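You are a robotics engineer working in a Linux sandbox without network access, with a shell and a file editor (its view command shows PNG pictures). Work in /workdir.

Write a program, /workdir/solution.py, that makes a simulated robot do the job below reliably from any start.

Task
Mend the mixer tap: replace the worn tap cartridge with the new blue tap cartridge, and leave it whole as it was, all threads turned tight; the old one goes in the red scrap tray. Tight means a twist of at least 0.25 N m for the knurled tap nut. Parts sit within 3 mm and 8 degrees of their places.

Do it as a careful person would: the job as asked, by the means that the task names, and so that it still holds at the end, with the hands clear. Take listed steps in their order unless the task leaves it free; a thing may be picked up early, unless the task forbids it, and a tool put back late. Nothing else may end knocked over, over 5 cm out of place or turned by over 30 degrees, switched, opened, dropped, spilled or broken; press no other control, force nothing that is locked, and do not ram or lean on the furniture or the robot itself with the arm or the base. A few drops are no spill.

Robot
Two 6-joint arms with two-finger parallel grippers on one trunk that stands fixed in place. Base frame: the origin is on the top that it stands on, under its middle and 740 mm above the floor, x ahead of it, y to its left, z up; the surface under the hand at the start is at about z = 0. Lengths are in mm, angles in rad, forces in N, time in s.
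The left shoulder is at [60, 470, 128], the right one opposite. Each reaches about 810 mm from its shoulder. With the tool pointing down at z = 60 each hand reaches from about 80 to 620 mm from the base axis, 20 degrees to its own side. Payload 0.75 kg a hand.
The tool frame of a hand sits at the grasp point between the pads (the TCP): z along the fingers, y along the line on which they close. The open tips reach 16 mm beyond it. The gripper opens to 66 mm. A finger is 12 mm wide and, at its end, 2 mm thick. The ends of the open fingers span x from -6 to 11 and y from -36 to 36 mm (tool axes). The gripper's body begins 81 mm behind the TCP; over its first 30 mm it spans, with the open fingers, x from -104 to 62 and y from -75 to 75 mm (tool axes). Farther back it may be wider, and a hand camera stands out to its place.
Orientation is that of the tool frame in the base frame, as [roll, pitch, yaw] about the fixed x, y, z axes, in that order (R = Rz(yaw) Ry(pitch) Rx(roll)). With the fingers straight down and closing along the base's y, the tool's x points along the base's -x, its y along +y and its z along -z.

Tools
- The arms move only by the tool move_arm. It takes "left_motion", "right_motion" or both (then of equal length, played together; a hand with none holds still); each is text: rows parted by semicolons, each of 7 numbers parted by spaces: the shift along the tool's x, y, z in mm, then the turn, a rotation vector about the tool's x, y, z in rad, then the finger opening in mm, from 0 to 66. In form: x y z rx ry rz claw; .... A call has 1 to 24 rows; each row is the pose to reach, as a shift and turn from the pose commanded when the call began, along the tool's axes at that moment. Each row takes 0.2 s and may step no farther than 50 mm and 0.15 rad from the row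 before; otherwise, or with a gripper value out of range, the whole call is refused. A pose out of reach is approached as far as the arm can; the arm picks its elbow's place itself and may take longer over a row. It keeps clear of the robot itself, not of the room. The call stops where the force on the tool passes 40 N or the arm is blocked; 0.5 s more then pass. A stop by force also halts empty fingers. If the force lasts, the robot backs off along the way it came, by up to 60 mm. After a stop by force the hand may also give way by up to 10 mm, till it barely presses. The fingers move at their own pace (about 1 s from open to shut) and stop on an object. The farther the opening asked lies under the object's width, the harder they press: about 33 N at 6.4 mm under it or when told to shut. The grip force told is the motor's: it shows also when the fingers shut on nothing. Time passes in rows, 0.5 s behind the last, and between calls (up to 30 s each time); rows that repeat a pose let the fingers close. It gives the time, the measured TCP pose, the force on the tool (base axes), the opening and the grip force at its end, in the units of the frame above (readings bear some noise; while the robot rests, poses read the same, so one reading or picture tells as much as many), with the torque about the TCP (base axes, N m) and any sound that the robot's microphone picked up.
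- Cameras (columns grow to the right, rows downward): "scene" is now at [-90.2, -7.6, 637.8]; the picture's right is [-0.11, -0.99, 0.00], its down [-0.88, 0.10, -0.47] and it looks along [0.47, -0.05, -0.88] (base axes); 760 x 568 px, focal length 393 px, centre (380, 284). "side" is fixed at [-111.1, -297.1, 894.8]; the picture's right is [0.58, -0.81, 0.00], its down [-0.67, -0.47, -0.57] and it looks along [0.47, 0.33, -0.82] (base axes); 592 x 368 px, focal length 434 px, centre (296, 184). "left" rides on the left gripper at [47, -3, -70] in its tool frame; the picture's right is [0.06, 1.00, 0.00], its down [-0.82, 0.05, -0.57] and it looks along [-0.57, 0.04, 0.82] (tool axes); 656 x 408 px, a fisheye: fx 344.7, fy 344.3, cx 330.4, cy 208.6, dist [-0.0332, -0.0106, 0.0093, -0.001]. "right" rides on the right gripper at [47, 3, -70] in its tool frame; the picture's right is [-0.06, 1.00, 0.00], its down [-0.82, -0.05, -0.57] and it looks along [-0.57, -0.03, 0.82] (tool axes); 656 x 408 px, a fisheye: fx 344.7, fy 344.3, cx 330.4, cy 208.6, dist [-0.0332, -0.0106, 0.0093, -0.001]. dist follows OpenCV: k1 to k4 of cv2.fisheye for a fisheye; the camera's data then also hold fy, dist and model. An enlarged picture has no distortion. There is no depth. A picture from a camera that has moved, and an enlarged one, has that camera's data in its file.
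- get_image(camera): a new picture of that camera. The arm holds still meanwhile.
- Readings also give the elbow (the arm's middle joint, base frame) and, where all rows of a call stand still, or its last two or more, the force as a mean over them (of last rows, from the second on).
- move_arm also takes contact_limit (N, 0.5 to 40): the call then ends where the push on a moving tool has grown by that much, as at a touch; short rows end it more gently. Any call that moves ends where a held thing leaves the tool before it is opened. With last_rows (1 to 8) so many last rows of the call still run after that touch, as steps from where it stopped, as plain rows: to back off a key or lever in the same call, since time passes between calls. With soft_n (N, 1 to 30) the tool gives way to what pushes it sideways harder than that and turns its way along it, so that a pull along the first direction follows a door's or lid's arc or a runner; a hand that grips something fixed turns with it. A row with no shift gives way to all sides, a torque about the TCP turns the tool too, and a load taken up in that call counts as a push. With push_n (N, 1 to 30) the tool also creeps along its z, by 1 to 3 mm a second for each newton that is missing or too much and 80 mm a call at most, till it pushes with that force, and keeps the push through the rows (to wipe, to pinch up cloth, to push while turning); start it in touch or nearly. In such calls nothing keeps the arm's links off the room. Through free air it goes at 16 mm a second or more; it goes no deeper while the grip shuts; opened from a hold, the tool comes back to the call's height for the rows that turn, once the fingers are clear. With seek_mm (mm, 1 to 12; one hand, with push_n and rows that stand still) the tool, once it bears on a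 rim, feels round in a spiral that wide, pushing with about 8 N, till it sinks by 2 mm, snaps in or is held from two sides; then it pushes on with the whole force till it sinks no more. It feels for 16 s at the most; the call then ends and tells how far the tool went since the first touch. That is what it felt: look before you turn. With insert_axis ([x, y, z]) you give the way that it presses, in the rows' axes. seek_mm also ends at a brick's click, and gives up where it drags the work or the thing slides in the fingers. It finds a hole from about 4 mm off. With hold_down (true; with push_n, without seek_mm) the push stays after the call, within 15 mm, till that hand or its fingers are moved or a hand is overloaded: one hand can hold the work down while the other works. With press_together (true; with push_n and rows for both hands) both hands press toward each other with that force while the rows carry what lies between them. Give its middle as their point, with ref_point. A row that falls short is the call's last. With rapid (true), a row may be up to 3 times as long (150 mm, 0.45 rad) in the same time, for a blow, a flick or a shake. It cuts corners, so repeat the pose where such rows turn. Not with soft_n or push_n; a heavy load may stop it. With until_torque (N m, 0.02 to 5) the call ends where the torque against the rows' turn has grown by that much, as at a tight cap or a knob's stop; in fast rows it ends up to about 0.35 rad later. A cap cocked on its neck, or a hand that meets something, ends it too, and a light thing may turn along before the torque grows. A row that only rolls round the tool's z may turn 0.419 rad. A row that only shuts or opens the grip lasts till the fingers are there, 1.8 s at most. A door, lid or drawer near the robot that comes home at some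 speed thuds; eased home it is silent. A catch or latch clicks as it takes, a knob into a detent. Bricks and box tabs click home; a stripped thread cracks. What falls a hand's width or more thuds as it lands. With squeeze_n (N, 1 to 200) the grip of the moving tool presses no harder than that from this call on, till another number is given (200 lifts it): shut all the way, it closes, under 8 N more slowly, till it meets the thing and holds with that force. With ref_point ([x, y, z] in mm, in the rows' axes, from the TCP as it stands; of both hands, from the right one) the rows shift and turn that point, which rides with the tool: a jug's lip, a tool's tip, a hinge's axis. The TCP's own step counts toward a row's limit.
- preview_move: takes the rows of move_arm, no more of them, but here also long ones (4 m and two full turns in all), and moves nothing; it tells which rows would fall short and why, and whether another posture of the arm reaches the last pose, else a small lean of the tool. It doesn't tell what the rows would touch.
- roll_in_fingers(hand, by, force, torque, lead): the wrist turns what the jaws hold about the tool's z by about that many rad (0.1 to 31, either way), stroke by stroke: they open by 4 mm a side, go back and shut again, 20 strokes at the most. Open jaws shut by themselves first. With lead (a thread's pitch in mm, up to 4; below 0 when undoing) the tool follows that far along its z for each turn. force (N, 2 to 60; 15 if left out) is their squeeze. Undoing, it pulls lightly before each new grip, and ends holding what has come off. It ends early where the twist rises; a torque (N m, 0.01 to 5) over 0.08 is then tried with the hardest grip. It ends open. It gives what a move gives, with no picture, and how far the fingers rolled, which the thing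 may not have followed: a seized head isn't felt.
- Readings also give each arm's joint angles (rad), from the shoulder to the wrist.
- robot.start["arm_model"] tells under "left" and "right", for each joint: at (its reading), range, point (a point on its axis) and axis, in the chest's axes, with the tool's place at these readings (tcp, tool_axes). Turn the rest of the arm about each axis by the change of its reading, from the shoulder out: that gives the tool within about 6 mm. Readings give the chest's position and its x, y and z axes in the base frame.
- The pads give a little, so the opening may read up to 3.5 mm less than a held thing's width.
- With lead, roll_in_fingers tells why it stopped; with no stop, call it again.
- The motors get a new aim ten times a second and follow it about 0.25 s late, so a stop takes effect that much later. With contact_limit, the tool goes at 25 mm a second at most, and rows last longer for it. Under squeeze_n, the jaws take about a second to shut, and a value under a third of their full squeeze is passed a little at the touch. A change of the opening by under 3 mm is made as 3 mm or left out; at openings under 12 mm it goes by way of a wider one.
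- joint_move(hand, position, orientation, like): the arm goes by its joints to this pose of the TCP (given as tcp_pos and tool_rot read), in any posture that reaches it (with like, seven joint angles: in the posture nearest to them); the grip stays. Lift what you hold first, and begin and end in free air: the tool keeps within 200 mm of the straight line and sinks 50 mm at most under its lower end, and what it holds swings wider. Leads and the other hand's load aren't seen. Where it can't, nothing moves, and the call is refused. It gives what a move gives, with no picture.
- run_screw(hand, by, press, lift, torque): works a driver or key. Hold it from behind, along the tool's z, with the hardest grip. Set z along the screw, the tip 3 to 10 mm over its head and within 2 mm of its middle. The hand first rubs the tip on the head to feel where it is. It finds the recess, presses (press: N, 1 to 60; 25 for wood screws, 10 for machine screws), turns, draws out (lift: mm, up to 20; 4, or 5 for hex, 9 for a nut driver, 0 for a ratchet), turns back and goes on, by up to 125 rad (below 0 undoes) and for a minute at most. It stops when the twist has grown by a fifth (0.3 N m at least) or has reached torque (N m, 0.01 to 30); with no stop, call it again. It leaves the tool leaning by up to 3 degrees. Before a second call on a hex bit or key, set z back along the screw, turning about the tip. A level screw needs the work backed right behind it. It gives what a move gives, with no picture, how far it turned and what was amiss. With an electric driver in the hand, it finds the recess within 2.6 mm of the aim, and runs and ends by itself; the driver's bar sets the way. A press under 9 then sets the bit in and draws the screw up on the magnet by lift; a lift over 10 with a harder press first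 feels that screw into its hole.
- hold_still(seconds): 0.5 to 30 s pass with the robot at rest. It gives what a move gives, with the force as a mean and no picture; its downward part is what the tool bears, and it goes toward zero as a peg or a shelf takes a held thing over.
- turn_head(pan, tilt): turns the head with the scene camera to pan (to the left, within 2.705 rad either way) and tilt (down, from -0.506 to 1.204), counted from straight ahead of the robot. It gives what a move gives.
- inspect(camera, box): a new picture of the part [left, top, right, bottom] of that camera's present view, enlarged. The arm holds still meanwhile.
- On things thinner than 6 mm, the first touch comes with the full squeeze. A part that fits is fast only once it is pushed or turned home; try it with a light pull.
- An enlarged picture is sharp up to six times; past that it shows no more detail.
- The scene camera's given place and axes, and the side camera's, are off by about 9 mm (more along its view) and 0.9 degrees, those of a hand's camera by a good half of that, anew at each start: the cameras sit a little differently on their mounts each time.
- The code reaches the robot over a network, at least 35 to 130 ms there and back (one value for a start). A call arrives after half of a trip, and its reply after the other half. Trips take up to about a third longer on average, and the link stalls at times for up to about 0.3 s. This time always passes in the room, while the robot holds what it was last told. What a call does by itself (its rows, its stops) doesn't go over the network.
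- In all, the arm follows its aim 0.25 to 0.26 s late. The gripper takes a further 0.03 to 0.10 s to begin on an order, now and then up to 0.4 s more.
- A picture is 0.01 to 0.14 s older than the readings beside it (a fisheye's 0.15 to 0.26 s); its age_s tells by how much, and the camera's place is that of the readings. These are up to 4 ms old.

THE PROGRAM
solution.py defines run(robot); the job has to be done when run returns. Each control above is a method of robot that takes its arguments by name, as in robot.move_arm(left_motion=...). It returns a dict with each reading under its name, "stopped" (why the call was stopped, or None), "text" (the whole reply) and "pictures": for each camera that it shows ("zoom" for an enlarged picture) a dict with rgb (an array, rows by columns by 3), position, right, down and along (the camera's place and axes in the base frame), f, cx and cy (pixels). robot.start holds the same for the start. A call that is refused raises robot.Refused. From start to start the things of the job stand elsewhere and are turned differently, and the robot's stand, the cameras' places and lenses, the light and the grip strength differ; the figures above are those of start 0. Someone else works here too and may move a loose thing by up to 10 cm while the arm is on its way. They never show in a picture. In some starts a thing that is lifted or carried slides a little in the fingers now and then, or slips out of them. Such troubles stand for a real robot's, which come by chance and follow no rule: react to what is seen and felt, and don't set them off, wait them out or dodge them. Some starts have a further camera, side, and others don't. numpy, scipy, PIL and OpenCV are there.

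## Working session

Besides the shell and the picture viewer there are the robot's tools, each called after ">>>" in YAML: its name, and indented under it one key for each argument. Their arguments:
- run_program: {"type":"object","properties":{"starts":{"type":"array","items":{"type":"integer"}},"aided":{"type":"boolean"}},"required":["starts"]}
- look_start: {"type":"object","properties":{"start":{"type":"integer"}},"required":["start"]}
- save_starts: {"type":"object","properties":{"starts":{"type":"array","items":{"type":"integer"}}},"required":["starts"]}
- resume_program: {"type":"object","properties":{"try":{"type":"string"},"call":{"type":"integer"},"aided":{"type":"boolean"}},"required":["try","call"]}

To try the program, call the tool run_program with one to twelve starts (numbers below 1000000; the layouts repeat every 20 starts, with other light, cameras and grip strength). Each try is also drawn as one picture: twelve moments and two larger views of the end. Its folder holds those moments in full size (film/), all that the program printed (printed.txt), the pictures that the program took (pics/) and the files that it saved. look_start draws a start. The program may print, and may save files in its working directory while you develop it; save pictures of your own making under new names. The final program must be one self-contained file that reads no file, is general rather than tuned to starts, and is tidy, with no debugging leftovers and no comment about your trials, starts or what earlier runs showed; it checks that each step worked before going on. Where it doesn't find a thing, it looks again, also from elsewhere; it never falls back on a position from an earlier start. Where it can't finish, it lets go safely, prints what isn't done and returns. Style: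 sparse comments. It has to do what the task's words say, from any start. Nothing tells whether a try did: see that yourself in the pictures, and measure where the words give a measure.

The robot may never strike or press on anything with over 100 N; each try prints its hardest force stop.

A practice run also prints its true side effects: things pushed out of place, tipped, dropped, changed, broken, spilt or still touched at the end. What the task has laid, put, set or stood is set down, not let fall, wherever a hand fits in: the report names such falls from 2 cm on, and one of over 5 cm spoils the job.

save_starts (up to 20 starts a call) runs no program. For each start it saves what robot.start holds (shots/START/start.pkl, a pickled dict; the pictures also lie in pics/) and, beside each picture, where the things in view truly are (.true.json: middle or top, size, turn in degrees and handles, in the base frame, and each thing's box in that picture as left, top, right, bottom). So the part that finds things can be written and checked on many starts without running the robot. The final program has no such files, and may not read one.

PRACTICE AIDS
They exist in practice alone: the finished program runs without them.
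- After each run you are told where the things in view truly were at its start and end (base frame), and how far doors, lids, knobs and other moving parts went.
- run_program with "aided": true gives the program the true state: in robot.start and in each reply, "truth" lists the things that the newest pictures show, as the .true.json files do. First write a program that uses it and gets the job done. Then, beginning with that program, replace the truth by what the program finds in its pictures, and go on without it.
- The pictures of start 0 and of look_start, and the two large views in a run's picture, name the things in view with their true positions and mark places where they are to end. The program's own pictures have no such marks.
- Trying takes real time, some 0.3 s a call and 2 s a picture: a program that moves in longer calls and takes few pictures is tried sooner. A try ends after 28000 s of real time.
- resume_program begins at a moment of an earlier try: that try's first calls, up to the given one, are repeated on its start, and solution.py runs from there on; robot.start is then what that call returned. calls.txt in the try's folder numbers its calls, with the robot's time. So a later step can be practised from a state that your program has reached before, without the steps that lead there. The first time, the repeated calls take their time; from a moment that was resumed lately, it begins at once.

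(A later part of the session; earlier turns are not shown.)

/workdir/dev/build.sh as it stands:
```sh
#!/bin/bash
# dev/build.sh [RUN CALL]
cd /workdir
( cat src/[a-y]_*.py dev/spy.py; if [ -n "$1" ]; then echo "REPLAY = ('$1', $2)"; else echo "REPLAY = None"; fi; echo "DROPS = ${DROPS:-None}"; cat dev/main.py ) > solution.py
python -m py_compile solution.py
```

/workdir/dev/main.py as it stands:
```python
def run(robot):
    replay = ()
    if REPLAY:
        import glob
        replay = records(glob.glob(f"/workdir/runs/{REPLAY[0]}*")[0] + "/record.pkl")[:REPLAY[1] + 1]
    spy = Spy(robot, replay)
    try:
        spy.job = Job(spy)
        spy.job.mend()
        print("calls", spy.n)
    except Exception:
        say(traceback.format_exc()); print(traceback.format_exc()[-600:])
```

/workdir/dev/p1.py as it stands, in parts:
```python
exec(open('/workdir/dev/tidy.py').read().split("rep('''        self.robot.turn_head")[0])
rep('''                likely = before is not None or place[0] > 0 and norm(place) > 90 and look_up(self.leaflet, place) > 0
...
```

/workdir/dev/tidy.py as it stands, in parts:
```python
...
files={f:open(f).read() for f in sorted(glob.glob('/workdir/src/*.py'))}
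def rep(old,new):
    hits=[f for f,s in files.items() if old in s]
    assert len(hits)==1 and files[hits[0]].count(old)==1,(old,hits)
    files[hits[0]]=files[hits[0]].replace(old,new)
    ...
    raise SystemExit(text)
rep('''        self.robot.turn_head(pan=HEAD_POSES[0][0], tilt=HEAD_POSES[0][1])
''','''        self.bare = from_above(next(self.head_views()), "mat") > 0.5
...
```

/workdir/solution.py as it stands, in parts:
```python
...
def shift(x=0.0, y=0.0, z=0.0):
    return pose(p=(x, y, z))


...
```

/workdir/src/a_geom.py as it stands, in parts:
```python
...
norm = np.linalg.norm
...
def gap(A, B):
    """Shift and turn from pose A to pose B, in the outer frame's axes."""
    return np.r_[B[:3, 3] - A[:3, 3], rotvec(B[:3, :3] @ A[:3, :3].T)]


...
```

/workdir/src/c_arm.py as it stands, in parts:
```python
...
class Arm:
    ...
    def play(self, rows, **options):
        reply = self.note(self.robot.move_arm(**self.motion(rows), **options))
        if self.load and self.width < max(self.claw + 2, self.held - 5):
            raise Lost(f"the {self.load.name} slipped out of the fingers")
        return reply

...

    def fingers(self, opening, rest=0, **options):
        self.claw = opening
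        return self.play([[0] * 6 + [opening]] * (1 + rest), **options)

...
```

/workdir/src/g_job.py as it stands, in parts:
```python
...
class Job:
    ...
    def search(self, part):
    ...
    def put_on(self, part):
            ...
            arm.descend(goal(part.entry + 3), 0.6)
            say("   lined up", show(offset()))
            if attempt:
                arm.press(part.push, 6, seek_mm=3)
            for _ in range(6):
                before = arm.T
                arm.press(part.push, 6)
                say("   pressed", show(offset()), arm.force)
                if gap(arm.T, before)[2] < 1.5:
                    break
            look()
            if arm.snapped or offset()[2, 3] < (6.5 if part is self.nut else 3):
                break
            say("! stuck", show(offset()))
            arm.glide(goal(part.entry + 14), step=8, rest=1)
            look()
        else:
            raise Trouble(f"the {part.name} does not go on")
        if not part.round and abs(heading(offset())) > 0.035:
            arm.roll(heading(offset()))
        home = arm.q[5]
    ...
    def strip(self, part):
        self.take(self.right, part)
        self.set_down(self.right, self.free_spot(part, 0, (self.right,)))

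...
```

```bash
cd /workdir && sed -n 900,910p runs/039_start104/log.txt | sed 's/  */ /g' | cut -c1-420; cat > dev/x17.py <<'E'
# jumps of the hand when the fingers open
import re,glob,sys,numpy as np
for d in sorted(sum([glob.glob('/workdir/runs/'+a+'*') for a in sys.argv[1:]],[])):
    prev={}; out=[]; step=''
    for l in open(d+'/log.txt'):
        if re.match(r'(TAKE|PUT|SCRAP)',l): step=l.strip().replace(' cartridge','')
        m=re.search(r'#(\d+) t=\S+ (\w) +\d+ \[([^\]]*)\].*p=\[([^\]]*)\] w=(\S+) .*F=\[([^\]]*)\]',l)
        if not m: continue
        row=np.array(m[3].split(),float); p=np.array(m[4].split(','),float); w=float(m[5]); F=np.array(m[6].split(','),float)
        if m[2] in prev and not row[:6].any() and w>prev[m[2]][1]+3:
            j=p-prev[m[2]][0]
            if np.linalg.norm(j)>7: out.append(f"{step}#{m[1]} {j.round()} F{prev[m[2]][2].round()}")
        prev[m[2]]=(p,w,F)
    if out: print(d[-8:],'; '.join(out))
E
python dev/x17.py 035 036 037 038 039 | cut -c1-330
```

```text
 #667 t=877.1 r 6 [ 0. 0. 0. 0. 0. 0. 20.] {'push_n': 18, 'insert_axis': array([0.04, 0.05, 1. ]), 'seek_mm': 3} p=[258.0, -54.2, 184.3] w=31.1 g=32.1 F=[-13.9, 3.2, 5.9] T=[0.04, 0.05, -0.11] the right tool went since the first touch: [0.7, -0.1, -0.4]
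 #668 t=878.9 r 6 [ 0. 0. 0. 0. 0. 0. 20.] {'push_n': 18, 'insert_axis': array([ 0.04, -0.01, 1. ])} p=[257.8, -54.7, 182.4] w=31.5 g=31.9 F=[-12.7, 7.3, 16.5] T=[-0.5, 0.21, -0.01] heard: snap
 pressed [0.8 1.1 -1.2 | 0.3 -4.1 5.2] [-12.7 7.3 16.5]
 #669 t=880.6 r 6 [ 0. 0. 0. 0. 0. 0. 20.] {'push_n': 18, 'insert_axis': array([ 0.05, -0.02, 1. ])} p=[257.8, -54.6, 182.1] w=31.5 g=31.7 F=[-13.8, 7.3, 19.7] T=[-0.44, 0.17, -0.04] 
 pressed [0.8 1.3 -1.4 | 0.3 -4.2 5.2] [-13.8 7.3 19.7]
 #670 pic {'camera': 'right', 'box': [110, 0, 550, 240]}
 sight jump [-0.13 -0.24 0.25]
 in hand lever [-0.3 0.5 0.3 | 2.0 -0.2 -0.4] 0.48 at [1.4 0.9 165.0 | 1.2 -4.0 4.9] TRUE c=-34 -3 178 foot=167 yaw=4 tilt=0 [0.48, 0.34, 0.38]
 fast lever
 #671 t=883.4 r 2 [ 0. 0. 0. 0. 0. 0. 66.] p=[303.5, -80.9, 168.5] w=66.1 g=0.1 F=[1.4, 0.8, 1.9] T=[-0.1, 0.1, -0.01] 
 #672 t=885.6 r 8 [ 44.23 26.91 -16.95 -0.05 0.01 -0.1 66. ] p=[258.0, -55.1, 170.3] w=66.1 g=0.1 F=[-0.3, -0.9, -2.4] T=[0.08, -0.11, 0.02] 
start201 PUT ON blue#351 [-2.  2. -9.] F[-0. -2. 12.]; PUT ON ring#469 [  2. -10.  -1.] F[ 7. 17.  6.]; PUT ON lever#555 [ -1.   1. -10.] F[ 1.  0. 18.]
start213 PUT ON blue#265 [-3.  1. -7.] F[ 0. -1. 14.]; PUT ON lever#458 [ -2.   2. -11.] F[-1. -3. 20.]
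start225 PUT ON blue#306 [-2.  4. -6.] F[-2. -5. 14.]; PUT ON lever#526 [-0.  2. -9.] F[-2. -4. 22.]
start261 PUT ON lever#464 [ -1.   0. -11.] F[-1. -1. 20.]
start263 PUT ON blue#262 [ 0.  2. -7.] F[-2. -2. 16.]
start269 TAKE OFF nut#159 [ 1. -7.  0.] F[0. 0. 3.]; PUT ON blue#263 [-2.  4. -8.] F[-1. -5. 14.]
start275 TAKE OFF nut#158 [ 0.  7. -0.] F[2. 0. 2.]; PUT ON blue#270 [ 0.  3. -7.] F[-2. -7. 14.]; PUT ON lever#470 [ 0.  4. -9.] F[-3. -9. 20.]
_start50 TAKE OFF nut#186 [ 0. -7.  0.] F[-0.  0.  6.]
_start68 PUT ON blue#277 [-2.  2. -8.] F[-1. -2. 14.]; PUT ON lever#490 [ -2.   4. -12.] F[-1. -3. 18.]
start269 TAKE OFF ring#110 [ 1. -7.  0.] F[1. 0. 4.]; PUT ON blue#468 [-2.  1. -7.] F[ 2.  1. 14.]; PUT ON lever#710 [ -2.   1. -12.] F[ 0.  0. 17.]
_start69 PUT ON nut#324 [-9.  3. -0.] F[8. 4. 3.]; PUT ON nut#329 [-9.  4. -0.] F[ 4. -0.  3.]; PUT ON nut#334 [-8.  4. -0.] F[ 6. -1.  1.]; PUT ON nut#339 [-9.  4. -0.] F[ 3. -3.  1.]; PUT ON nut#344 [-9.  3. -1.] F[ 7.  4. -0.]; PUT ON nut#349 [-9.  3.  0.] F[8. 3. 1.]; PUT ON nut#354 [-10.   4.  -0.] F[ 8.  2. -1.]; PUT ON nu
_start71 PUT ON blue#364 [-3.  0. -8.] F[ 1.  2. 15.]; PUT ON lever#558 [ -3.   3. -11.] F[-1. -1. 19.]
_start73 PUT ON blue#286 [-2.  1. -7.] F[ 1.  0. 14.]
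_start75 PUT ON dome#544 [14. -5. -3.] F[-6. -2.  6.]; PUT ON lever#584 [ -2.   2. -10.] F[ 1. -1. 20.]
_start73 PUT ON lever#613 [-2.  7.  2.] F[-3. -4. 19.]
_start80 PUT ON lever#586 [-3.  8. -4.] F[-1. -1. 20.]
_start81 PUT ON lever#510 [-2.  7. -2.] F[-2. -2. 18.]
_start83 PUT ON blue#277 [-1.  0. -8.] F[ 1.  0. 13.]; PUT ON lever#472 [ -2.   3. -13.] F[ 0. -2. 20.]
_start84 PUT ON lever#563 [  1.  -1. -12.] F[-1. -2. 17.]
_start85 PUT ON lever#774 [-1.  3. -8.] F[-3. -4. 21.]
_start86 PUT ON lever#549 [ -0.   2. -10.] F[-2. -4. 20.]
start100 PUT ON blue#311 [-1.  5. -6.] F[-3. -5. 15.]; PUT ON lever#534 [  1.   2. -11.] F[-2. -4. 20.]
start101 PUT ON nut#312 [-8.  3. -1.] F[ 8.  4. -0.]; PUT ON nut#333 [-6. 10.  0.] F[ -6. -16.   3.]; PUT ON lever#495 [-3.  7. -2.] F[-3. -4. 19.]
_start91 PUT ON lever#453 [ -3.   2. -12.] F[ 1. -1. 19.]
_start92 PUT ON ring#385 [ 8. -2. -5.] F[-3.  1. 11.]
_start93 PUT ON lever#453 [ -2.   2. -11.] F[-0. -2. 19.]
_start94 PUT ON lever#507 [ -2.   1. -13.] F[ 2.  2. 22.]
_start95 PUT ON lever#446 [-2.  2. -9.] F[ 0. -0. 20.]
start103 PUT ON blue#375 [-1.  4. -7.] F[-2. -5. 13.]; PUT ON lever#575 [ -2.   2. -12.] F[-1. -4. 19.]
start104 PUT ON lever#671 [ 46. -26. -14.] F[-14.   7.  20.]
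start105 PUT ON blue#338 [-2.  1. -7.] F[ 0. -2. 15.]; PUT ON lever#657 [-1.  2. -9.] F[-1. -1. 20.]
start106 PUT ON lever#461 [ -2.   1. -10.] F[-1. -1. 20.]
start107 PUT ON blue#278 [-2.  1. -7.] F[-0. -4. 14.]; PUT ON lever#511 [ -2.   0. -11.] F[-0. -2. 20.]
start109 PUT ON lever#553 [ -2.   2. -11.] F[ 0.  1. 17.]
start111 PUT ON lever#522 [ -4.   3. -12.] F[ 2.  1. 19.]
start113 PUT ON blue#261 [-1.  3. -6.] F[-1. -4. 14.]; PUT ON lever#485 [ -1.   1. -10.] F[-0. -2. 20.]
```

```bash
cd /workdir && cat > dev/p2.py <<'E'
exec(open('/workdir/dev/tidy.py').read().split("rep('''        self.robot.turn_head")[0])
rep('''    def fingers(self, opening, rest=0, **options):
''','''    def relax(self):
        """Gives way to a sideways strain, which would fling the hand aside when it lets go."""
        for _ in range(4):
            if norm(self.force[:2]) > 7:
                self.play([self.row(np.eye(4))] * 8, soft_n=2)

    def fingers(self, opening, rest=0, **options):
''')
rep('''                if gap(arm.T, before)[2] < 1.5:
                    break
            look()
''','''                if gap(arm.T, before)[2] < 1.5:
                    break
            arm.relax()
            look()
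''')
for f,s in files.items(): open(f,'w').write(s)
E
python dev/p2.py; sed -n 1,200p dev/spy.py | head -120; grep -n "^ *66[6-9]\|^ *67[01]" runs/039_start104/calls.txt | cut -c1-140
```

```text
# ---- development only
import pickle, json, time, traceback, sys
np.set_printoptions(precision=2, suppress=True, linewidth=250)
_LOGF = None
def say(*a):
    global _LOGF
    if _LOGF is None: _LOGF = open("log.txt", "w")
    print(*a, file=_LOGF, flush=True)
def show(T):
    return "[%.1f %.1f %.1f | %.1f %.1f %.1f]" % (*T[:3, 3], *np.degrees([T[0, 2], T[1, 2], np.arctan2(T[1, 0], T[0, 0])]))
class Spy:
    KEYS = {"lever": "mixer lever", "dome": "chrome dome", "ring": "hot limit ring", "nut": "knurled tap nut", "worn cartridge": "worn tap cartridge", "blue cartridge": "blue tap cartridge"}
    def __init__(s, robot, replay=()):
        s.r, s.start, s.Refused, s.n, s.job, s.replay = robot, robot.start, robot.Refused, 0, None, list(replay)
        if s.replay: s.start = s.replay.pop(0)
        s.dropped = []
        s.out = open("record.pkl", "wb"); s.keep(dict(s.start))
        s.truth = {t["name"]: t for t in s.start.get("truth") or [] if "centre" in t}
        s.origin = np.array(s.truth["chrome dome"]["centre"]) * [1, 1, 0] if "chrome dome" in s.truth else None
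    def keep(s, item):
        pickle.dump(item, s.out); s.out.flush()
    def true(s, part, tap=None):
        t = s.truth.get(s.KEYS[part.name])
        if not t or s.origin is None: return ""
        c = np.array(t["centre"]) - s.origin + (0 if tap is not None or s.job.tap is None else s.job.tap[:3, 3])
        return "TRUE c=%.0f %.0f %.0f foot=%.0f yaw=%.0f tilt=%.0f" % (*c, t["foot_top_z"][0], (t["yaw"] + 270) % 360 - 180, t["tilt"])
    def meddle(s, kw):
        """Deliberate drops, to practise on."""
        side = "left" if "left_motion" in kw else "right"
        a = getattr(s.job, side)
        if not DROPS or not a.load or len(kw) > 1: return kw
        rows = np.array([r.split() for r in kw[side + "_motion"].split(";")], float)
        if len(rows) < 4 or norm(rows[-1, :3]) < 25 or rows[:, 6].max() > a.held - 3: return kw
        rng = np.random.default_rng(int(abs(sum(s.start["right_tcp_pos"])) * 10) + 1000 * s.n + DROPS.get("seed", 0))
        name = a.load.name
        if s.dropped.count(name) >= 1 or rng.random() > DROPS.get(name.split()[-1], DROPS["all"]): return kw
        s.dropped.append(name)
        k = rng.integers(1, min(len(rows), 14))
        at = a.T @ nudge(rows[k])
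        clear = at[2, 3] > 70 and (norm(gap(at, s.job.tap)[:2]) > 30 or at[2, 3] > s.job.top + 60)
        tip = rng.uniform(-0.35, 0.35) * (rng.random() < 0.6) * clear
        out = rows[:k + 1].copy()
        out[:, 4] += np.clip(tip, -0.02 * (1 + np.arange(k + 1)), 0.02 * (1 + np.arange(k + 1)))
        extra = [out[-1] + [0, 0, 0, 0, (tip - (out[-1, 4] - rows[k, 4])) * t, 0, 0] for t in (0.34, 0.67, 1)] if tip else []
        out = np.vstack([out] + extra)
        if not tip: out[-1:, 6] = min(66, a.held + 7)
        hold = np.tile(out[-1], (6, 1)); hold[:3, 6] = min(66, a.held + 7); hold[3:, 6] = a.claw
        say("! DROP", name, show(inv(s.job.tap) @ at), round(tip, 2))
        return a.motion(np.vstack([out, hold]))
    def __getattr__(s, name):
        def call(**kw):
            old = bool(s.replay)
            if old:
                e = s.replay.pop(0); r = e["reply"]
                if e["name"] != name: raise RuntimeError(f"replay differs at {s.n + 1}: {e['name']} / {name}")
            else:
                if name == "move_arm": kw = s.meddle(kw)
                r = getattr(s.r, name)(**kw)
            s.n += 1
            for t in r.get("truth") or []:
                if "centre" in t: s.truth[t["name"]] = t
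            side = "left" if "left_motion" in kw or kw.get("camera") == "left" else "right"
            a = s.job and getattr(s.job, side)
            s.keep(dict(n=s.n, name=name, kw=kw, reply=dict(r), T=a and a.T, mount=a and a.mount, tap=s.job and s.job.tap, hold=s.job and s.job.hold))
            if "right_tcp_pos" in r:
                extra = [l for l in r["text"].split("\n") if not l.startswith(("left_", "right_", "chest", "head", "time", "right joints", "left joints", "stops so"))]
                opts = {k: (np.round(v, 2) if k == "insert_axis" else v) for k, v in kw.items() if not k.endswith("motion")}
                mo = kw.get("right_motion") or kw.get("left_motion") or ""
                last = np.array(mo.split(";")[-1].split(), float) if mo else ""
                g = lambda k: r[f"{side}_{k}"]
                say(f"  #{s.n} t={r['time']} {side[0]} {mo.count(';') + 1 if mo else name} {last} {opts or ''} p={g('tcp_pos')} w={g('grip_width')} g={g('grip_force')} F={g('wrist_force')} T={g('wrist_torque')} {' | '.join(extra)}")
            else:
                say(f"  #{s.n} pic {kw}")
            return r
        return call
def records(path):
    out = []
    with open(path, "rb") as f:
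        while True:
            try: out.append(pickle.load(f))
            except (EOFError, pickle.UnpicklingError): return out
666:666 858.5 s move_arm
667:667 877.1 s move_arm
668:668 878.9 s move_arm
669:669 880.6 s move_arm
670:670 880.7 s inspect
671:671 883.4 s move_arm
```

```bash
cd /workdir && dev/build.sh 039_start104 669 && grep -n "^REPLAY\|^DROPS" solution.py
```

```text
1669:REPLAY = ('039_start104', 669)
1670:DROPS = None
```

>>> resume_program:
  try: "runs/039_start104"
  call: 669
  aided: true

```text
start 104: the program ran to its end; ended at 881 s after 0 calls; force stops 0; side effects: bt lever is still touched; picture: runs/040_start104/film.png
truly, at the start (base frame, mm): blue tap cartridge middle [119.0, -328.0, 40.0], turned -171.0 degrees; chrome dome middle [250.0, -50.0, 131.0], turned -90.0 degrees; mixer lever middle [215.0, -50.0, 178.0], turned -90.0 degrees; red scrap tray top [220.0, 280.0, 4.0], turned -90.0 degrees; mixer tap leaflet middle [470.0, 3.0, 133.0], turned -88.0 degrees; red scrap tray middle [220.0, 280.0, 13.0], turned -90.0 degrees
truly, at the end (base frame, mm): blue tap cartridge middle [248.0, -50.0, 140.0], turned -90.0 degrees; chrome dome middle [250.0, -51.0, 131.0], turned -90.0 degrees; mixer lever middle [216.0, -53.0, 178.0], turned -86.0 degrees; worn tap cartridge middle [207.0, 284.0, 44.0], turned -90.0 degrees; red scrap tray top [220.0, 280.0, 4.0], turned -90.0 degrees; mixer tap leaflet middle [470.0, 3.0, 133.0], turned -88.0 degrees; red scrap tray middle [220.0, 280.0, 13.0], turned -90.0 degrees
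531, in relax
    self.play([self.row(np.eye(4))] * 8, soft_n=2)
    ~~~~~~~~~^^^^^^^^^^^^^^^^^^^^^^^^^^^^^^^^^^^^^
  File "solution.py", line 444, in play
    reply = self.note(self.robot.move_arm(**self.motion(rows), **options))
                      ~~~~~~~~~~~~~~~~~~~^^^^^^^^^^^^^^^^^^^^^^^^^^^^^^^^
  File "solution.py", line 1642, in call
    if e["name"] != name: raise RuntimeError(f"replay differs at {s.n + 1}: {e['name']} / {name}")
                          ^^^^^^^^^^^^^^^^^^^^^^^^^^^^^^^^^^^^^^^^^^^^^^^^^^^^^^^^^^^^^^^^^^^^^^^^
RuntimeError: replay differs at 515: inspect / move_arm
```

```bash
cd /workdir && grep -n "^ *#51[0-9]" runs/039_start104/log.txt | sed 's/  */ /g' | cut -c1-220; sed -i 's/if norm(self.force\[:2\]) > 7:/if norm(self.force[:2]) > 7 and not self.robot.replay:/' solution.py && grep -c "not self.robot.replay" solution.py; grep -h "pressed" runs/03[5-9]*/log.txt | python -c "
import sys,re,numpy as np
F=np.array([re.findall(r'\[([^\]]*)\]',l)[-1].split() for l in sys.stdin],float); s=np.linalg.norm(F[:,:2],axis=1); print(len(s),[(t,int((s>t).sum())) for t in (5,7,9,11,13,15)])"
```

```text
680: #510 t=640.0 r 1 [-1.06 -1.03 0.05 0. -0. 0. 19. ] p=[254.9, -54.9, 171.9] w=28.0 g=30.1 F=[2.3, 4.1, 2.2] T=[-0.08, -0.02, -0.03] 
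681: #511 t=640.8 r 1 [-1.42 0.16 0.03 -0. -0. 0. 19. ] p=[255.6, -54.8, 170.5] w=28.0 g=29.9 F=[1.6, 5.2, 1.9] T=[-0.07, 0.11, -0.04] 
682: #512 t=641.6 r 1 [-0.81 -0.1 -3.86 -0. -0. 0. 19. ] p=[255.2, -55.5, 171.5] w=28.0 g=29.6 F=[-1.0, -2.1, -2.3] T=[0.1, -0.02, 0.01] 
684: #513 t=660.2 r 6 [ 0. 0. 0. 0. 0. 0. 19.] {'push_n': 4, 'insert_axis': array([0.03, 0.05, 1. ]), 'seek_mm': 3} p=[256.5, -55.0, 160.4] w=28.0 g=29.8 F=[5.9, 15.1, 6.2] T=[-0.14, 0.03, -0.06] the right tool went sinc
685: #514 t=662.0 r 6 [ 0. 0. 0. 0. 0. 0. 19.] {'push_n': 4, 'insert_axis': array([0.04, 0.02, 1. ])} p=[256.5, -55.0, 160.5] w=28.0 g=29.7 F=[6.1, 15.2, 7.2] T=[-0.15, 0.04, -0.06] 
687: #515 pic {'camera': 'right', 'box': [110, 0, 550, 240]}
691: #516 t=663.9 r 2 [ 0. 0. 0. 0. 0. 0. 66.] p=[255.3, -61.0, 159.0] w=66.1 g=0.1 F=[1.6, 2.3, 2.1] T=[0.01, 0.02, -0.01] 
692: #517 t=664.9 r 2 [-1.46 5.93 -1.77 -0.02 -0.01 0. 66. ] p=[256.4, -58.4, 158.3] w=66.1 g=0.1 F=[-0.9, -0.7, -1.6] T=[-0.1, 0.11, -0.03] 
693: #518 t=667.1 r 8 [ -2.38 2. -58.02 0.01 0. 0.01 66. ] p=[256.0, -54.3, 219.2] w=66.1 g=0.1 F=[-3.7, -7.0, -2.9] T=[0.15, -0.04, 0.02] 
694: #519 t=668.1 r 2 [ 1.5 -0.4 -0.06 0.01 0.01 -0. 66. ] p=[255.5, -55.2, 219.6] w=66.1 g=0.1 F=[-3.2, -6.8, -3.3] T=[0.11, -0.1, -0.01] 
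1
806 [(5, 81), (7, 26), (9, 9), (11, 6), (13, 5), (15, 3)]
```

>>> resume_program:
  try: "runs/039_start104"
  call: 669
  aided: true

```text
start 104: the program ran to its end; ended at 933 s after 12 calls; force stops 0; side effects: none; picture: runs/041_start104/film.png
truly, at the start (base frame, mm): blue tap cartridge middle [119.0, -328.0, 40.0], turned -171.0 degrees; chrome dome middle [250.0, -50.0, 131.0], turned -90.0 degrees; mixer lever middle [215.0, -50.0, 178.0], turned -90.0 degrees; red scrap tray top [220.0, 280.0, 4.0], turned -90.0 degrees; mixer tap leaflet middle [470.0, 3.0, 133.0], turned -88.0 degrees; red scrap tray middle [220.0, 280.0, 13.0], turned -90.0 degrees
truly, at the end (base frame, mm): chrome dome middle [250.0, -51.0, 131.0], turned -87.0 degrees; mixer lever middle [216.0, -50.0, 178.0], turned -90.0 degrees; worn tap cartridge middle [207.0, 284.0, 44.0], turned -90.0 degrees; red scrap tray top [220.0, 280.0, 4.0], turned -90.0 degrees; red scrap tray middle [220.0, 280.0, 13.0], turned -90.0 degrees
The tap is mended and the worn cartridge is in the tray.
calls 681
```

```bash
cd /workdir && sed -n '/#669/,$p' runs/041_start104/log.txt | sed 's/  */ /g' | cut -c1-250
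```

```text
 #669 t=880.6 r 6 [ 0. 0. 0. 0. 0. 0. 20.] {'push_n': 18, 'insert_axis': array([ 0.05, -0.02, 1. ])} p=[257.8, -54.6, 182.1] w=31.5 g=31.7 F=[-13.8, 7.3, 19.7] T=[-0.44, 0.17, -0.04] 
 pressed [0.8 1.3 -1.4 | 0.3 -4.2 5.2] [-13.8 7.3 19.7]
 #670 t=912.8 r 8 [ 0. 0. 0. 0. 0. 0. 20.] {'soft_n': 2} p=[257.7, -54.5, 181.8] w=31.5 g=32.0 F=[-15.0, 3.0, 16.4] T=[-0.14, 0.1, 0.0] 
 #671 t=915.1 r 8 [ 0. 0. 0. 0. 0. 0. 20.] {'soft_n': 2} p=[257.7, -54.5, 181.8] w=31.5 g=32.3 F=[-13.8, 3.5, 16.5] T=[-0.22, 0.09, 0.03] 
 #672 t=917.3 r 8 [ 0. 0. 0. 0. 0. 0. 20.] {'soft_n': 2} p=[257.7, -54.5, 181.8] w=31.5 g=32.0 F=[-15.3, 4.3, 16.7] T=[-0.17, 0.09, 0.01] 
 #673 t=919.5 r 8 [ 0. 0. 0. 0. 0. 0. 20.] {'soft_n': 2} p=[257.8, -54.5, 181.8] w=31.5 g=32.1 F=[-14.5, 4.3, 17.3] T=[-0.13, 0.09, 0.01] 
 #674 pic {'camera': 'right', 'box': [110, 0, 550, 240]}
 sight jump [ 0.28 -0.38 0.19]
 in hand lever [-0.3 0.5 0.6 | 2.0 -0.3 -0.2] 0.51 at [1.6 0.9 164.9 | 1.4 -4.1 4.9] TRUE c=-34 -3 178 foot=167 yaw=4 tilt=0 [0.51, 0.34, 0.42]
 #675 t=922.0 r 1 [ 0. 0. 0. 0. 0. 0.09 20. ] p=[258.3, -54.8, 181.6] w=31.5 g=31.9 F=[-13.9, 2.5, 15.1] T=[-0.1, 0.14, 0.5] 
 fast lever
 #676 t=923.4 r 2 [ 0. 0. 0. 0. 0. 0. 66.] p=[303.8, -80.1, 170.0] w=66.1 g=0.0 F=[0.0, -0.1, 2.1] T=[0.04, 0.02, 0.02] 
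 #677 t=925.6 r 8 [ 46.16 22.34 -14.59 -0.04 0.01 -0.15 66. ] p=[257.5, -56.1, 169.6] w=66.1 g=0.0 F=[-1.0, -2.0, -2.4] T=[0.1, -0.11, -0.04] 
 #678 t=927.8 r 8 [ -0.94 1.62 -54.99 0.04 -0.02 0.06 66. ] p=[255.3, -54.9, 231.2] w=66.1 g=0.1 F=[-3.4, -7.1, -2.7] T=[0.17, 0.01, 0.01] 
 #679 t=928.8 r 2 [ 1.17 1.23 -0.02 0.01 0.04 0.01 66. ] p=[252.8, -53.5, 230.8] w=66.1 g=0.1 F=[-2.2, -5.9, -3.9] T=[0.12, -0.09, 0.02] 
 #680 pic {'camera': 'right', 'box': [110, 0, 550, 240]}
 sight jump [ 0.1 0.28 -0.29]
 SEATED lever [1.2 0.1 1.3 | -0.2 0.1 0.3] 0.69 TRUE c=-34 0 178 foot=167 yaw=0 tilt=0
 #681 t=933.4 r 16 [ -18.98 -369.04 -53.4 0.01 0.05 0.02 66. ] p=[279.8, -418.1, 297.9] w=66.1 g=0.1 F=[2.9, 0.8, 1.9] T=[-0.04, -0.1, -0.02] 
```

```bash
cd /workdir && cat > dev/p3.py <<'E'
exec(open('/workdir/dev/tidy.py').read().split("rep('''        self.robot.turn_head")[0])
rep('''        """Gives way to a sideways strain, which would fling the hand aside when it lets go."""
        for _ in range(4):
            if norm(self.force[:2]) > 7:
                self.play([self.row(np.eye(4))] * 8, soft_n=2)
''','''        """A stop at a touch ends a sideways strain, which would fling the hand aside when it lets go."""
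        if norm(self.force[:2]) > 7:
            self.play([self.row(shift(z=z)) for z in (2, 4, 6)], contact_limit=0.5)
''')
for f,s in files.items(): open(f,'w').write(s)
E
python dev/p3.py; dev/build.sh 039_start104 669; sed -i 's/if norm(self.force\[:2\]) > 7:/if norm(self.force[:2]) > 7 and not self.robot.replay:/' solution.py
```

```text
(no output)
```

>>> resume_program:
  try: "runs/039_start104"
  call: 669
  aided: true

```text
start 104: the program ran to its end; ended at 928 s after 9 calls; force stops 0; side effects: none; picture: runs/042_start104/film.png
truly, at the start (base frame, mm): blue tap cartridge middle [119.0, -328.0, 40.0], turned -171.0 degrees; chrome dome middle [250.0, -50.0, 131.0], turned -90.0 degrees; mixer lever middle [215.0, -50.0, 178.0], turned -90.0 degrees; red scrap tray top [220.0, 280.0, 4.0], turned -90.0 degrees; mixer tap leaflet middle [470.0, 3.0, 133.0], turned -88.0 degrees; red scrap tray middle [220.0, 280.0, 13.0], turned -90.0 degrees
truly, at the end (base frame, mm): chrome dome middle [250.0, -51.0, 131.0], turned -90.0 degrees; mixer lever middle [216.0, -53.0, 178.0], turned -86.0 degrees; worn tap cartridge middle [207.0, 284.0, 44.0], turned -90.0 degrees; red scrap tray top [220.0, 280.0, 4.0], turned -90.0 degrees; red scrap tray middle [220.0, 280.0, 13.0], turned -90.0 degrees
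The tap is mended and the worn cartridge is in the tray.
calls 678
```

```bash
cd /workdir && sed -n '/#669/,$p' runs/042_start104/log.txt | sed 's/  */ /g' | cut -c1-330
```

```text
 #669 t=880.6 r 6 [ 0. 0. 0. 0. 0. 0. 20.] {'push_n': 18, 'insert_axis': array([ 0.05, -0.02, 1. ])} p=[257.8, -54.6, 182.1] w=31.5 g=31.7 F=[-13.8, 7.3, 19.7] T=[-0.44, 0.17, -0.04] 
 pressed [0.8 1.3 -1.4 | 0.3 -4.2 5.2] [-13.8 7.3 19.7]
 #670 t=911.7 r 3 [ 0. 0. 6. 0. 0. 0. 20.] {'contact_limit': 0.5} p=[258.0, -55.3, 182.0] w=31.5 g=32.1 F=[-1.1, -3.2, -5.0] T=[-0.07, -0.15, 0.01] stopped in row 2 (right hand): the force on the tool changed by as much as was asked; the commanded pose now lies on the row's line, as far along as the tool got
 #671 pic {'camera': 'right', 'box': [110, 0, 550, 240]}
 sight jump [-0.44 0.67 -0.08]
 in hand lever [-0.3 0.5 0.5 | 2.1 -0.3 -0.3] 0.49 at [1.5 0.8 164.8 | 1.4 -4.1 4.9] TRUE c=-34 -3 178 foot=167 yaw=4 tilt=0 [0.49, 0.41, 0.34]
 #672 t=913.8 r 1 [ 0. 0. 0. 0. 0. 0.09 20. ] p=[258.3, -55.3, 182.0] w=31.5 g=32.2 F=[1.2, 0.2, 1.4] T=[-0.33, 0.01, 0.51] 
 fast lever
 #673 t=915.2 r 2 [ 0. 0. 0. 0. 0. 0. 66.] p=[258.5, -54.9, 181.9] w=66.1 g=0.0 F=[0.9, 2.3, 1.8] T=[-0.15, 0.01, -0.02] 
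 #674 t=916.2 r 2 [ 0.22 -0.37 -0.13 0. 0. -0.06 66. ] p=[258.0, -54.3, 181.9] w=66.1 g=0.1 F=[1.5, 3.0, 1.3] T=[0.06, 0.0, -0.01] 
 #675 t=918.2 r 7 [ -0.22 0.63 -42.87 0.08 -0.02 0.06 66. ] p=[255.8, -57.2, 224.3] w=66.1 g=0.1 F=[-2.4, -5.8, -3.3] T=[0.15, -0.05, 0.04] 
 #676 t=919.2 r 2 [ 1.13 2.71 -0.4 -0. 0.04 0.01 66. ] p=[253.0, -53.0, 226.4] w=66.1 g=0.1 F=[-3.4, -7.9, -3.5] T=[0.09, -0.08, 0.0] 
 #677 pic {'camera': 'right', 'box': [110, 0, 550, 240]}
 sight jump [ 0.7 -0.07 -0.18]
 SEATED lever [0.9 -0.8 0.7 | -0.6 0.0 3.8] 0.65 TRUE c=-34 -3 178 foot=167 yaw=4 tilt=0
 #678 t=927.8 r 16 [ -18.78 -369.94 -56.84 0. 0.04 0.02 66. ] p=[280.3, -419.0, 296.4] w=66.1 g=0.1 F=[2.2, 1.8, 1.2] T=[-0.07, -0.09, 0.01] 
```

```bash
cd /workdir && cat > dev/x18.py <<'E'
import re,glob,sys,numpy as np
out=[]
for d in sorted(sum([glob.glob('/workdir/runs/'+a+'*') for a in sys.argv[1:]],[])):
    step='';t=0;z=0;cur=None
    for l in open(d+'/log.txt'):
        if re.match(r'(TAKE|PUT|SCRAP)',l): step=l.strip().replace(' cartridge','')[7:]
        if l.startswith('! stuck'): cur=[step,d[-12:],'stuck '+' '.join(l.split()[2:5]).strip('[')]; out.append(cur)
        if 'lined up' in l and cur and len(cur)==3: cur.append('from '+l.split()[4]); lined=float(l.split()[4]); z0=z
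        m=re.search(r'#(\d+) t=(\S+) .*p=\[([^\]]*)\] w=(\S+) .*F=\[([^\]]*)\](.*)',l)
        if m:
            z=float(m[3].split(',')[2])
            if 'seek_mm' in l and cur: cur.append(f"seek {float(m[2])-t:.0f}s to {lined+z-z0:.1f} F[{m[5]}] {m[6].split(']',1)[1].replace('the right tool went since the first touch:','')[:60]}")
            t=float(m[2])
for c in sorted(out): print(' '.join(c))
E
python dev/x18.py 035 036 037 038 039 | cut -c1-150
```

```text
blue /036_start71 stuck 1.6 1.2 22.0 from 28.3 seek 19s to -1.9 F[2.3, 3.4, 15.2]   [-0.1, -0.1, -1.0]
blue /036_start74 stuck 2.2 4.0 24.2 from 27.7 seek 19s to -1.0 F[-6.7, -2.0, 9.0]   [0.1, -1.0, -0.5]
blue /037_start84 stuck 1.2 1.0 21.6 from 32.4 seek 7s to -1.6 F[1.0, -0.6, 2.6]   [0.9, -0.2, -23.3] | stopped in row 6 (right hand): it san
blue /037_start86 stuck 1.4 1.2 20.3 from 32.8 seek 4s to -2.7 F[0.1, -1.1, 1.7]   [0.5, -0.2, -21.9] | stopped in row 6 (right hand): it san
blue 035_start230 stuck 2.4 4.6 22.4 from 29.4 seek 19s to -2.2 F[-3.2, -11.2, 9.9]   [0.1, 1.1, -0.1]
blue 035_start275 stuck 1.0 4.2 21.9 from 30.1 seek 19s to -2.9 F[-2.3, -6.4, 11.6]   [0.0, 0.8, -0.2]
blue 038_start100 stuck 1.5 1.2 21.5 from 29.6 seek 19s to -0.8 F[-6.2, -8.3, 10.2]   [-0.1, 0.6, -0.6]
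blue 039_start104 stuck 1.3 1.3 21.6 from 29.4 seek 6s to -2.1 F[-0.3, -1.3, 0.7]   [0.5, -0.4, -22.9] | stopped in row 6 (right hand): it san
dome /036_start75 stuck -0.1 1.4 41.9 from 47.7 seek 10s to 19.5 F[0.4, 0.6, 0.8]   [0.5, 0.5, -23.0] | stopped in row 6 (right hand): it sank
dome /036_start75 stuck -0.3 -0.0 20.6 from 45.2 seek 21s to -1.8 F[-6.0, -1.5, 9.6]   [1.6, -0.6, -1.1]
dome /037_start82 stuck -0.2 1.3 42.3 from 44.9 seek 6s to -0.1 F[0.4, -0.3, -1.4]   [-0.1, 0.6, -42.7] | stopped in row 6 (right hand): it san
dome /038_start94 stuck 2.8 2.7 42.9 from 48.4 seek 10s to 0.6 F[-1.8, -1.2, 0.5]   [-0.9, -1.0, -43.1] | stopped in row 6 (right hand): it sa
dome 038_start100 stuck 2.4 3.1 43.9 from 46.9 seek 20s to -1.5 F[1.4, 1.2, 4.6]   [0.4, 0.6, -0.9]
dome 039_start109 stuck 1.1 1.2 42.9 from 44.9 seek 6s to 0.2 F[-0.6, -1.8, 0.0]   [0.0, -0.3, -42.4] | stopped in row 6 (right hand): it san
lever /036_start76 stuck -3.9 0.8 11.6 from 16.7 seek 3s to -1.1 F[-0.3, -0.8, -3.7]   [-0.1, -0.9, -12.0] | heard: snap | stopped in row 6 (righ
lever /036_start76 stuck 3.5 1.0 12.2 from 16.2 seek 17s to 11.0 F[-1.5, 0.4, 14.6]   [-3.5, 0.5, 0.0]
lever /036_start78 stuck 0.0 3.2 13.4 from 15.3 seek 10s to 0.2 F[-0.9, -1.7, -5.5]   [-0.4, -0.9, -1.5] | heard: snap | stopped in row 6 (right
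lever /037_start70 stuck -2.0 6.5 12.3 from 14.7 seek 4s to -0.9 F[0.6, 3.6, 4.8]   [0.4, -1.2, -12.3] | heard: snap | stopped in row 6 (right
lever /037_start70 stuck 0.2 2.4 12.2 from 16.5 seek 17s to 12.4 F[-3.4, -8.6, 12.2]   [-1.9, 4.9, 0.1]
lever /037_start73 stuck 1.0 3.0 11.5 from 18.3 seek 9s to -3.3 F[1.1, 4.0, -1.5]   [1.0, -4.0, -13.8] | heard: snap | stopped in row 6 (right
lever /037_start81 stuck -0.9 -0.4 13.5 from 18.4 seek 10s to -0.6 F[3.0, 3.4, -1.4]   [-0.7, -0.7, -1.8] | heard: snap | stopped in row 6 (right
lever /037_start85 stuck 1.4 2.7 11.7 from 18.1 seek 6s to -1.8 F[1.2, 3.3, 1.8]   [1.7, -0.6, -13.2] | heard: snap | stopped in row 6 (right
lever /037_start86 stuck 1.8 3.4 12.0 from 14.2 seek 8s to -0.7 F[1.4, 3.3, -0.4]   [-0.2, -2.8, -13.2] | heard: snap | stopped in row 6 (righ
lever 035_start225 stuck 1.2 3.8 12.1 from 16.7 seek 12s to -1.5 F[2.7, 2.9, 2.6]   [0.0, -0.7, -1.4] | heard: snap | stopped in row 6 (right 
lever 035_start230 stuck 1.5 3.1 11.4 from 12.3 seek 8s to -1.7 F[2.1, 3.7, 0.8]   [1.6, -1.9, -13.3] | heard: snap | stopped in row 6 (right
lever 035_start261 stuck -0.9 1.2 12.0 from 18.3 seek 14s to -0.8 F[1.8, 2.7, -2.3]   [-0.5, -0.3, -1.5] | heard: snap | stopped in row 6 (right
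lever 035_start275 stuck 0.9 1.3 10.7 from 14.9 seek 18s to 0.3 F[-3.3, -10.6, 11.2]   [0.2, 0.5, -0.1]
lever 039_start104 stuck -0.8 0.6 12.5 from 15.6 seek 19s to -0.1 F[-13.9, 3.2, 5.9]   [0.7, -0.1, -0.4]
lever 039_start111 stuck 2.0 2.8 13.1 from 15.4 seek 18s to 2.4 F[0.4, -0.1, 9.0]   [0.0, 0.2, 0.0]
nut /036_start69 stuck -1.4 3.0 7.9 from 16.8 seek 18s to 1.5 F[4.8, 1.5, 4.8]   [-0.4, 0.2, -2.6]
nut /036_start69 stuck 0.9 1.9 7.2 from 15.7 seek 8s to 5.8 F[1.0, 1.9, 4.2]   [-2.1, -0.3, -6.2] | stopped in row 6 (right hand): it san
nut /036_start78 stuck 1.1 3.1 12.7 from 13.3 seek 18s to 1.8 F[2.5, 3.1, -0.4]   [0.0, -0.3, -2.2]
nut /038_start98 stuck 1.3 2.3 12.3 from 16.7 seek 19s to 1.9 F[-2.0, 0.0, 12.7]   [-0.1, -0.2, -2.5]
nut 038_start101 stuck 1.6 2.1 12.2 from 13.5 seek 18s to 2.9 F[8.8, 6.9, 3.3]   [-0.5, -0.1, -1.3]
nut 039_start110 stuck 1.4 2.5 12.0 from 13.7 seek 14s to 1.5 F[-0.2, 0.9, -2.8]   [-0.5, 0.1, -1.9] | stopped in row 6 (right hand): it sank
ring /035_start50 stuck 1.4 2.7 9.8 from 15.1 seek 19s to -0.2 F[1.1, 4.1, 12.4]   [-0.1, -0.3, -0.1]
ring /036_start74 stuck 1.5 1.2 8.3 from 11.6 seek 19s to -0.5 F[-1.8, -6.0, 3.9]   [-0.2, -0.5, 0.1]
ring /038_start92 stuck 0.5 1.4 7.8 from 14.5 seek 18s to 0.2 F[-1.4, 1.4, 11.9]   [0.9, 0.0, -0.1]
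ring 035_start201 stuck 0.9 0.9 7.3 from 12.3 seek 19s to -1.3 F[8.2, 17.4, 5.0]   [0.4, -0.8, 0.1]
ring 035_start230 stuck 1.0 1.3 7.8 from 12.3 seek 19s to 0.5 F[0.2, 4.5, 2.8]   [0.2, -0.6, 1.9]
ring 035_start263 stuck 0.7 1.1 8.0 from 13.8 seek 10s to 0.3 F[1.6, 5.2, 4.4]   [-0.3, -1.6, -9.1] | stopped in row 6 (right hand): it san
ring 038_start100 stuck 0.9 1.0 7.8 from 13.0 seek 19s to -1.1 F[-7.7, -8.3, 8.5]   [1.1, 0.3, -0.6]
ring 039_start104 stuck 0.7 1.5 8.1 from 10.6 seek 19s to -0.5 F[5.9, 15.1, 6.2]   [-0.4, -0.5, 0.2]
ring 039_start109 stuck 1.2 1.0 7.8 from 12.8 seek 18s to 1.3 F[2.5, 2.1, 0.7]   [-0.1, -1.2, 2.0]
ring 039_start112 stuck 0.8 1.6 7.9 from 12.9 seek 18s to -0.5 F[1.3, 0.4, 14.1]   [0.0, -0.3, 0.2]
```

```bash
cd /workdir; wc -l src/*; grep -n "def put_on" -A140 src/g_job.py
```

```text
  100 src/a_geom.py
  233 src/b_view.py
  214 src/c_arm.py
  152 src/d_shape.py
   96 src/e_parts.py
   82 src/f_scene.py
  709 src/g_job.py
 1586 total
506:    def put_on(self, part):
507-        arm = self.right
508-        goal = lambda height: self.tap @ shift(z=part.seat + height) @ inv(self.hold)
509-        offset = lambda: inv(self.tap @ shift(z=part.seat)) @ arm.T @ self.hold
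510-        look = lambda: self.in_hand(arm, self.sight())
511-        clear = self.top + 14 - part.seat
512-        self.travel(arm, goal(clear + 10))
513-        look()
514-        arm.descend(goal(clear), 2)
515-        for attempt in range(6):
516-            if offset()[2, 3] > max(part.entry + 25, clear - 8):
517-                arm.descend(goal(clear - 11), 1.2)
518-            arm.descend(goal(part.entry + 7), 1)
519-            look()
520-            arm.descend(goal(part.entry + 3), 0.6)
521-            say("   lined up", show(offset()))
522-            if attempt:
523-                arm.press(part.push, 6, seek_mm=3)
524-            for _ in range(6):
525-                before = arm.T
526-                arm.press(part.push, 6)
527-                say("   pressed", show(offset()), arm.force)
528-                if gap(arm.T, before)[2] < 1.5:
529-                    break
530-            arm.relax()
531-            look()
532-            if arm.snapped or offset()[2, 3] < (6.5 if part is self.nut else 3):
533-                break
534-            say("! stuck", show(offset()))
535-            arm.glide(goal(part.entry + 14), step=8, rest=1)
536-            look()
537-        else:
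538-            raise Trouble(f"the {part.name} does not go on")
539-        if not part.round and abs(heading(offset())) > 0.035:
540-            arm.roll(heading(offset()))
541-        home = arm.q[5]
542-        fast = self.tighten() if part is self.nut else arm.snapped or part is not self.lever
543-        say("   fast" if fast else "! NOT FAST", part.name)
544-        self.stack.append(part)
545-        self.let_go(arm, 66, 0)
546-        if part is self.nut:
547-            arm.roll(home - arm.q[5])
548-        arm.glide(shift(z=self.top + 35 - goal(0)[2, 3]) @ goal(0), step=12, rest=1)
549-        X = self.on_tap(part)
550-        if not fast or X is not None and (X[2, 3] > part.seat + 3.5 or X[2, 2] < 0.992):
551-            raise Lost(f"the {part.name} is not home")
552-
553-    def tighten(self):
554-        """Runs the nut down stroke by stroke, then draws it up in small steps. False if it binds early or never."""
555-        arm, turned, drag = self.right, 0.0, [0.05]
556-        for _ in range(24):
557-            if arm.q[5] > 2.4:
558-                arm.load = None
559-                arm.fingers(self.nut.opening)
560-                arm.roll(-2.7 - arm.q[5])
561-                slid = (self.nut.grasp @ self.hold)[2, 3]
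562-                if slid < -4:
563-                    arm.glide(shift(z=slid) @ arm.T, step=6)
564-                if not self.grip(arm, self.nut, shift(z=slid * (slid < -4)) @ inv(self.hold)):
565-                    raise Lost("the nut was not gripped")
566-            start = arm.q[5]
567-            reply = arm.roll(min(2.7, 2.55 - start), 0.25 if turned < 12 else 0.13, until_torque=0.2)
568-            turned += arm.q[5] - start
569-            say("   turned", round(turned, 2), show(inv(self.tap) @ arm.T @ pose(DOWN)), arm.torque, reply["stopped"])
570-            if not reply["stopped"] and arm.torque[2] < 0.3:
571-                drag.append(arm.torque[2])
572-                continue
573-            twists = [0.0]
574-            while len(twists) < 16 and arm.q[5] < 2.97 and twists[-1] < 0.45:
575-                arm.roll(0.03)
576-                twists.append(arm.torque[2] - np.median(drag))
577-            say("   twists", np.array(twists), np.median(drag))
578-            if np.sort(twists)[-2] > 0.33 or twists[-1] >= 0.45:
579-                return turned > 12
580-        return False
581-
582-    # ------------------------------------------------------------ the steps
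583-
584-    def forget(self, part):
585-        self.stack = [other for other in self.stack if other is not part]
586-        part.spot = self.perch = None
587-
588-    def take(self, arm, part):
589-        if part in self.stack or self.perch is not None:
590-            self.park(self.left)
591-            self.take_off(part)
592-            if arm is self.right:
593-                return
594-            self.set_down(self.right, self.free_spot(part, 0, self.arms))
595-        self.fetch(arm, part)
596-
597-    def tray_spot(self, arm):
598-        """A spot in the middle of the tray as the hand sees it, for the tray may have been moved."""
599-        for _ in range(4):
600-            self.travel(arm, self.tray @ shift(z=45) @ inv(self.hold))
601-            view = arm.picture([0, 0, 656, 300])
602-            depth = from_mat(view) * (from_above(view, "red", 20) > 0.5)
603-            away = norm(TABLE - self.tray[:3, 3], axis=-1)
604-            spot = np.unravel_index((np.minimum(depth, 55) - 0.2 * away).argmax(), away.shape)
605-            say("   tray", self.tray[:3, 3], TABLE[spot], depth[spot])
606-            if depth[spot] > 45 and away[spot] < 35:
607-                return upright(TABLE[spot] + TRAY_FLOOR * UP, heading(self.tap))
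608-            self.park(arm)
609-            self.tray = self.look_round(self.find_tray, "scrap tray")
610-        raise Trouble("the scrap tray was not found")
611-
612-    def strip(self, part):
613-        self.take(self.right, part)
614-        self.set_down(self.right, self.free_spot(part, 0, (self.right,)))
615-
616-    def scrap(self, part):
617-        arm = self.left
618-        if part.spot is None and part not in self.stack and self.perch is None:
619-            self.search(part)
620-            self.tray = self.look_round(self.find_tray, "scrap tray")
621-            if self.level(apply(part.spot @ part.sides[part.side].frame, part.waists[0])) == TRAY_FLOOR:
622-                return
623-        self.take(arm, part)
624-        self.set_down(arm, self.tray_spot(arm))
625-        view = arm.picture(WIDE)
626-        if self.on_table(arm, view, part, part.spot, 7) is None or look_up(from_mat(view), part.spot[:3, 3]) < 25:
627-            raise Lost(f"the {part.name} does not stand in the tray")
628-        self.park(arm)
629-
630-    def mount(self, part):
631-        self.take(self.right, part)
632-        self.put_on(part)
633-
634-    def free_hand(self, part, lost):
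635-        """Puts down what is held, or opens the fingers and lifts them. True if the part may have stayed on the tap."""
636-        arm = self.left if self.left.load or self.left.T[2, 3] < 200 else self.right
637-        if arm.load and not lost:
638-            side = np.argmin([(shape.frame @ inv(self.hold))[2, 2] for shape in part.sides])
639-            self.set_down(arm, self.free_spot(part, side, (arm,)), side)
640-            self.forget(part)
641-            return False
642-        near = norm(gap(arm.T, self.tap)[:2]) < 90 and arm.T[2, 3] > 120
643-        if lost:
644-            part.last = arm.T[:3, 3] * [1, 1, 0]
645-            self.forget(part)
646-        self.let_go(arm, 66 if near else gape(arm.held or 66), 0)
```

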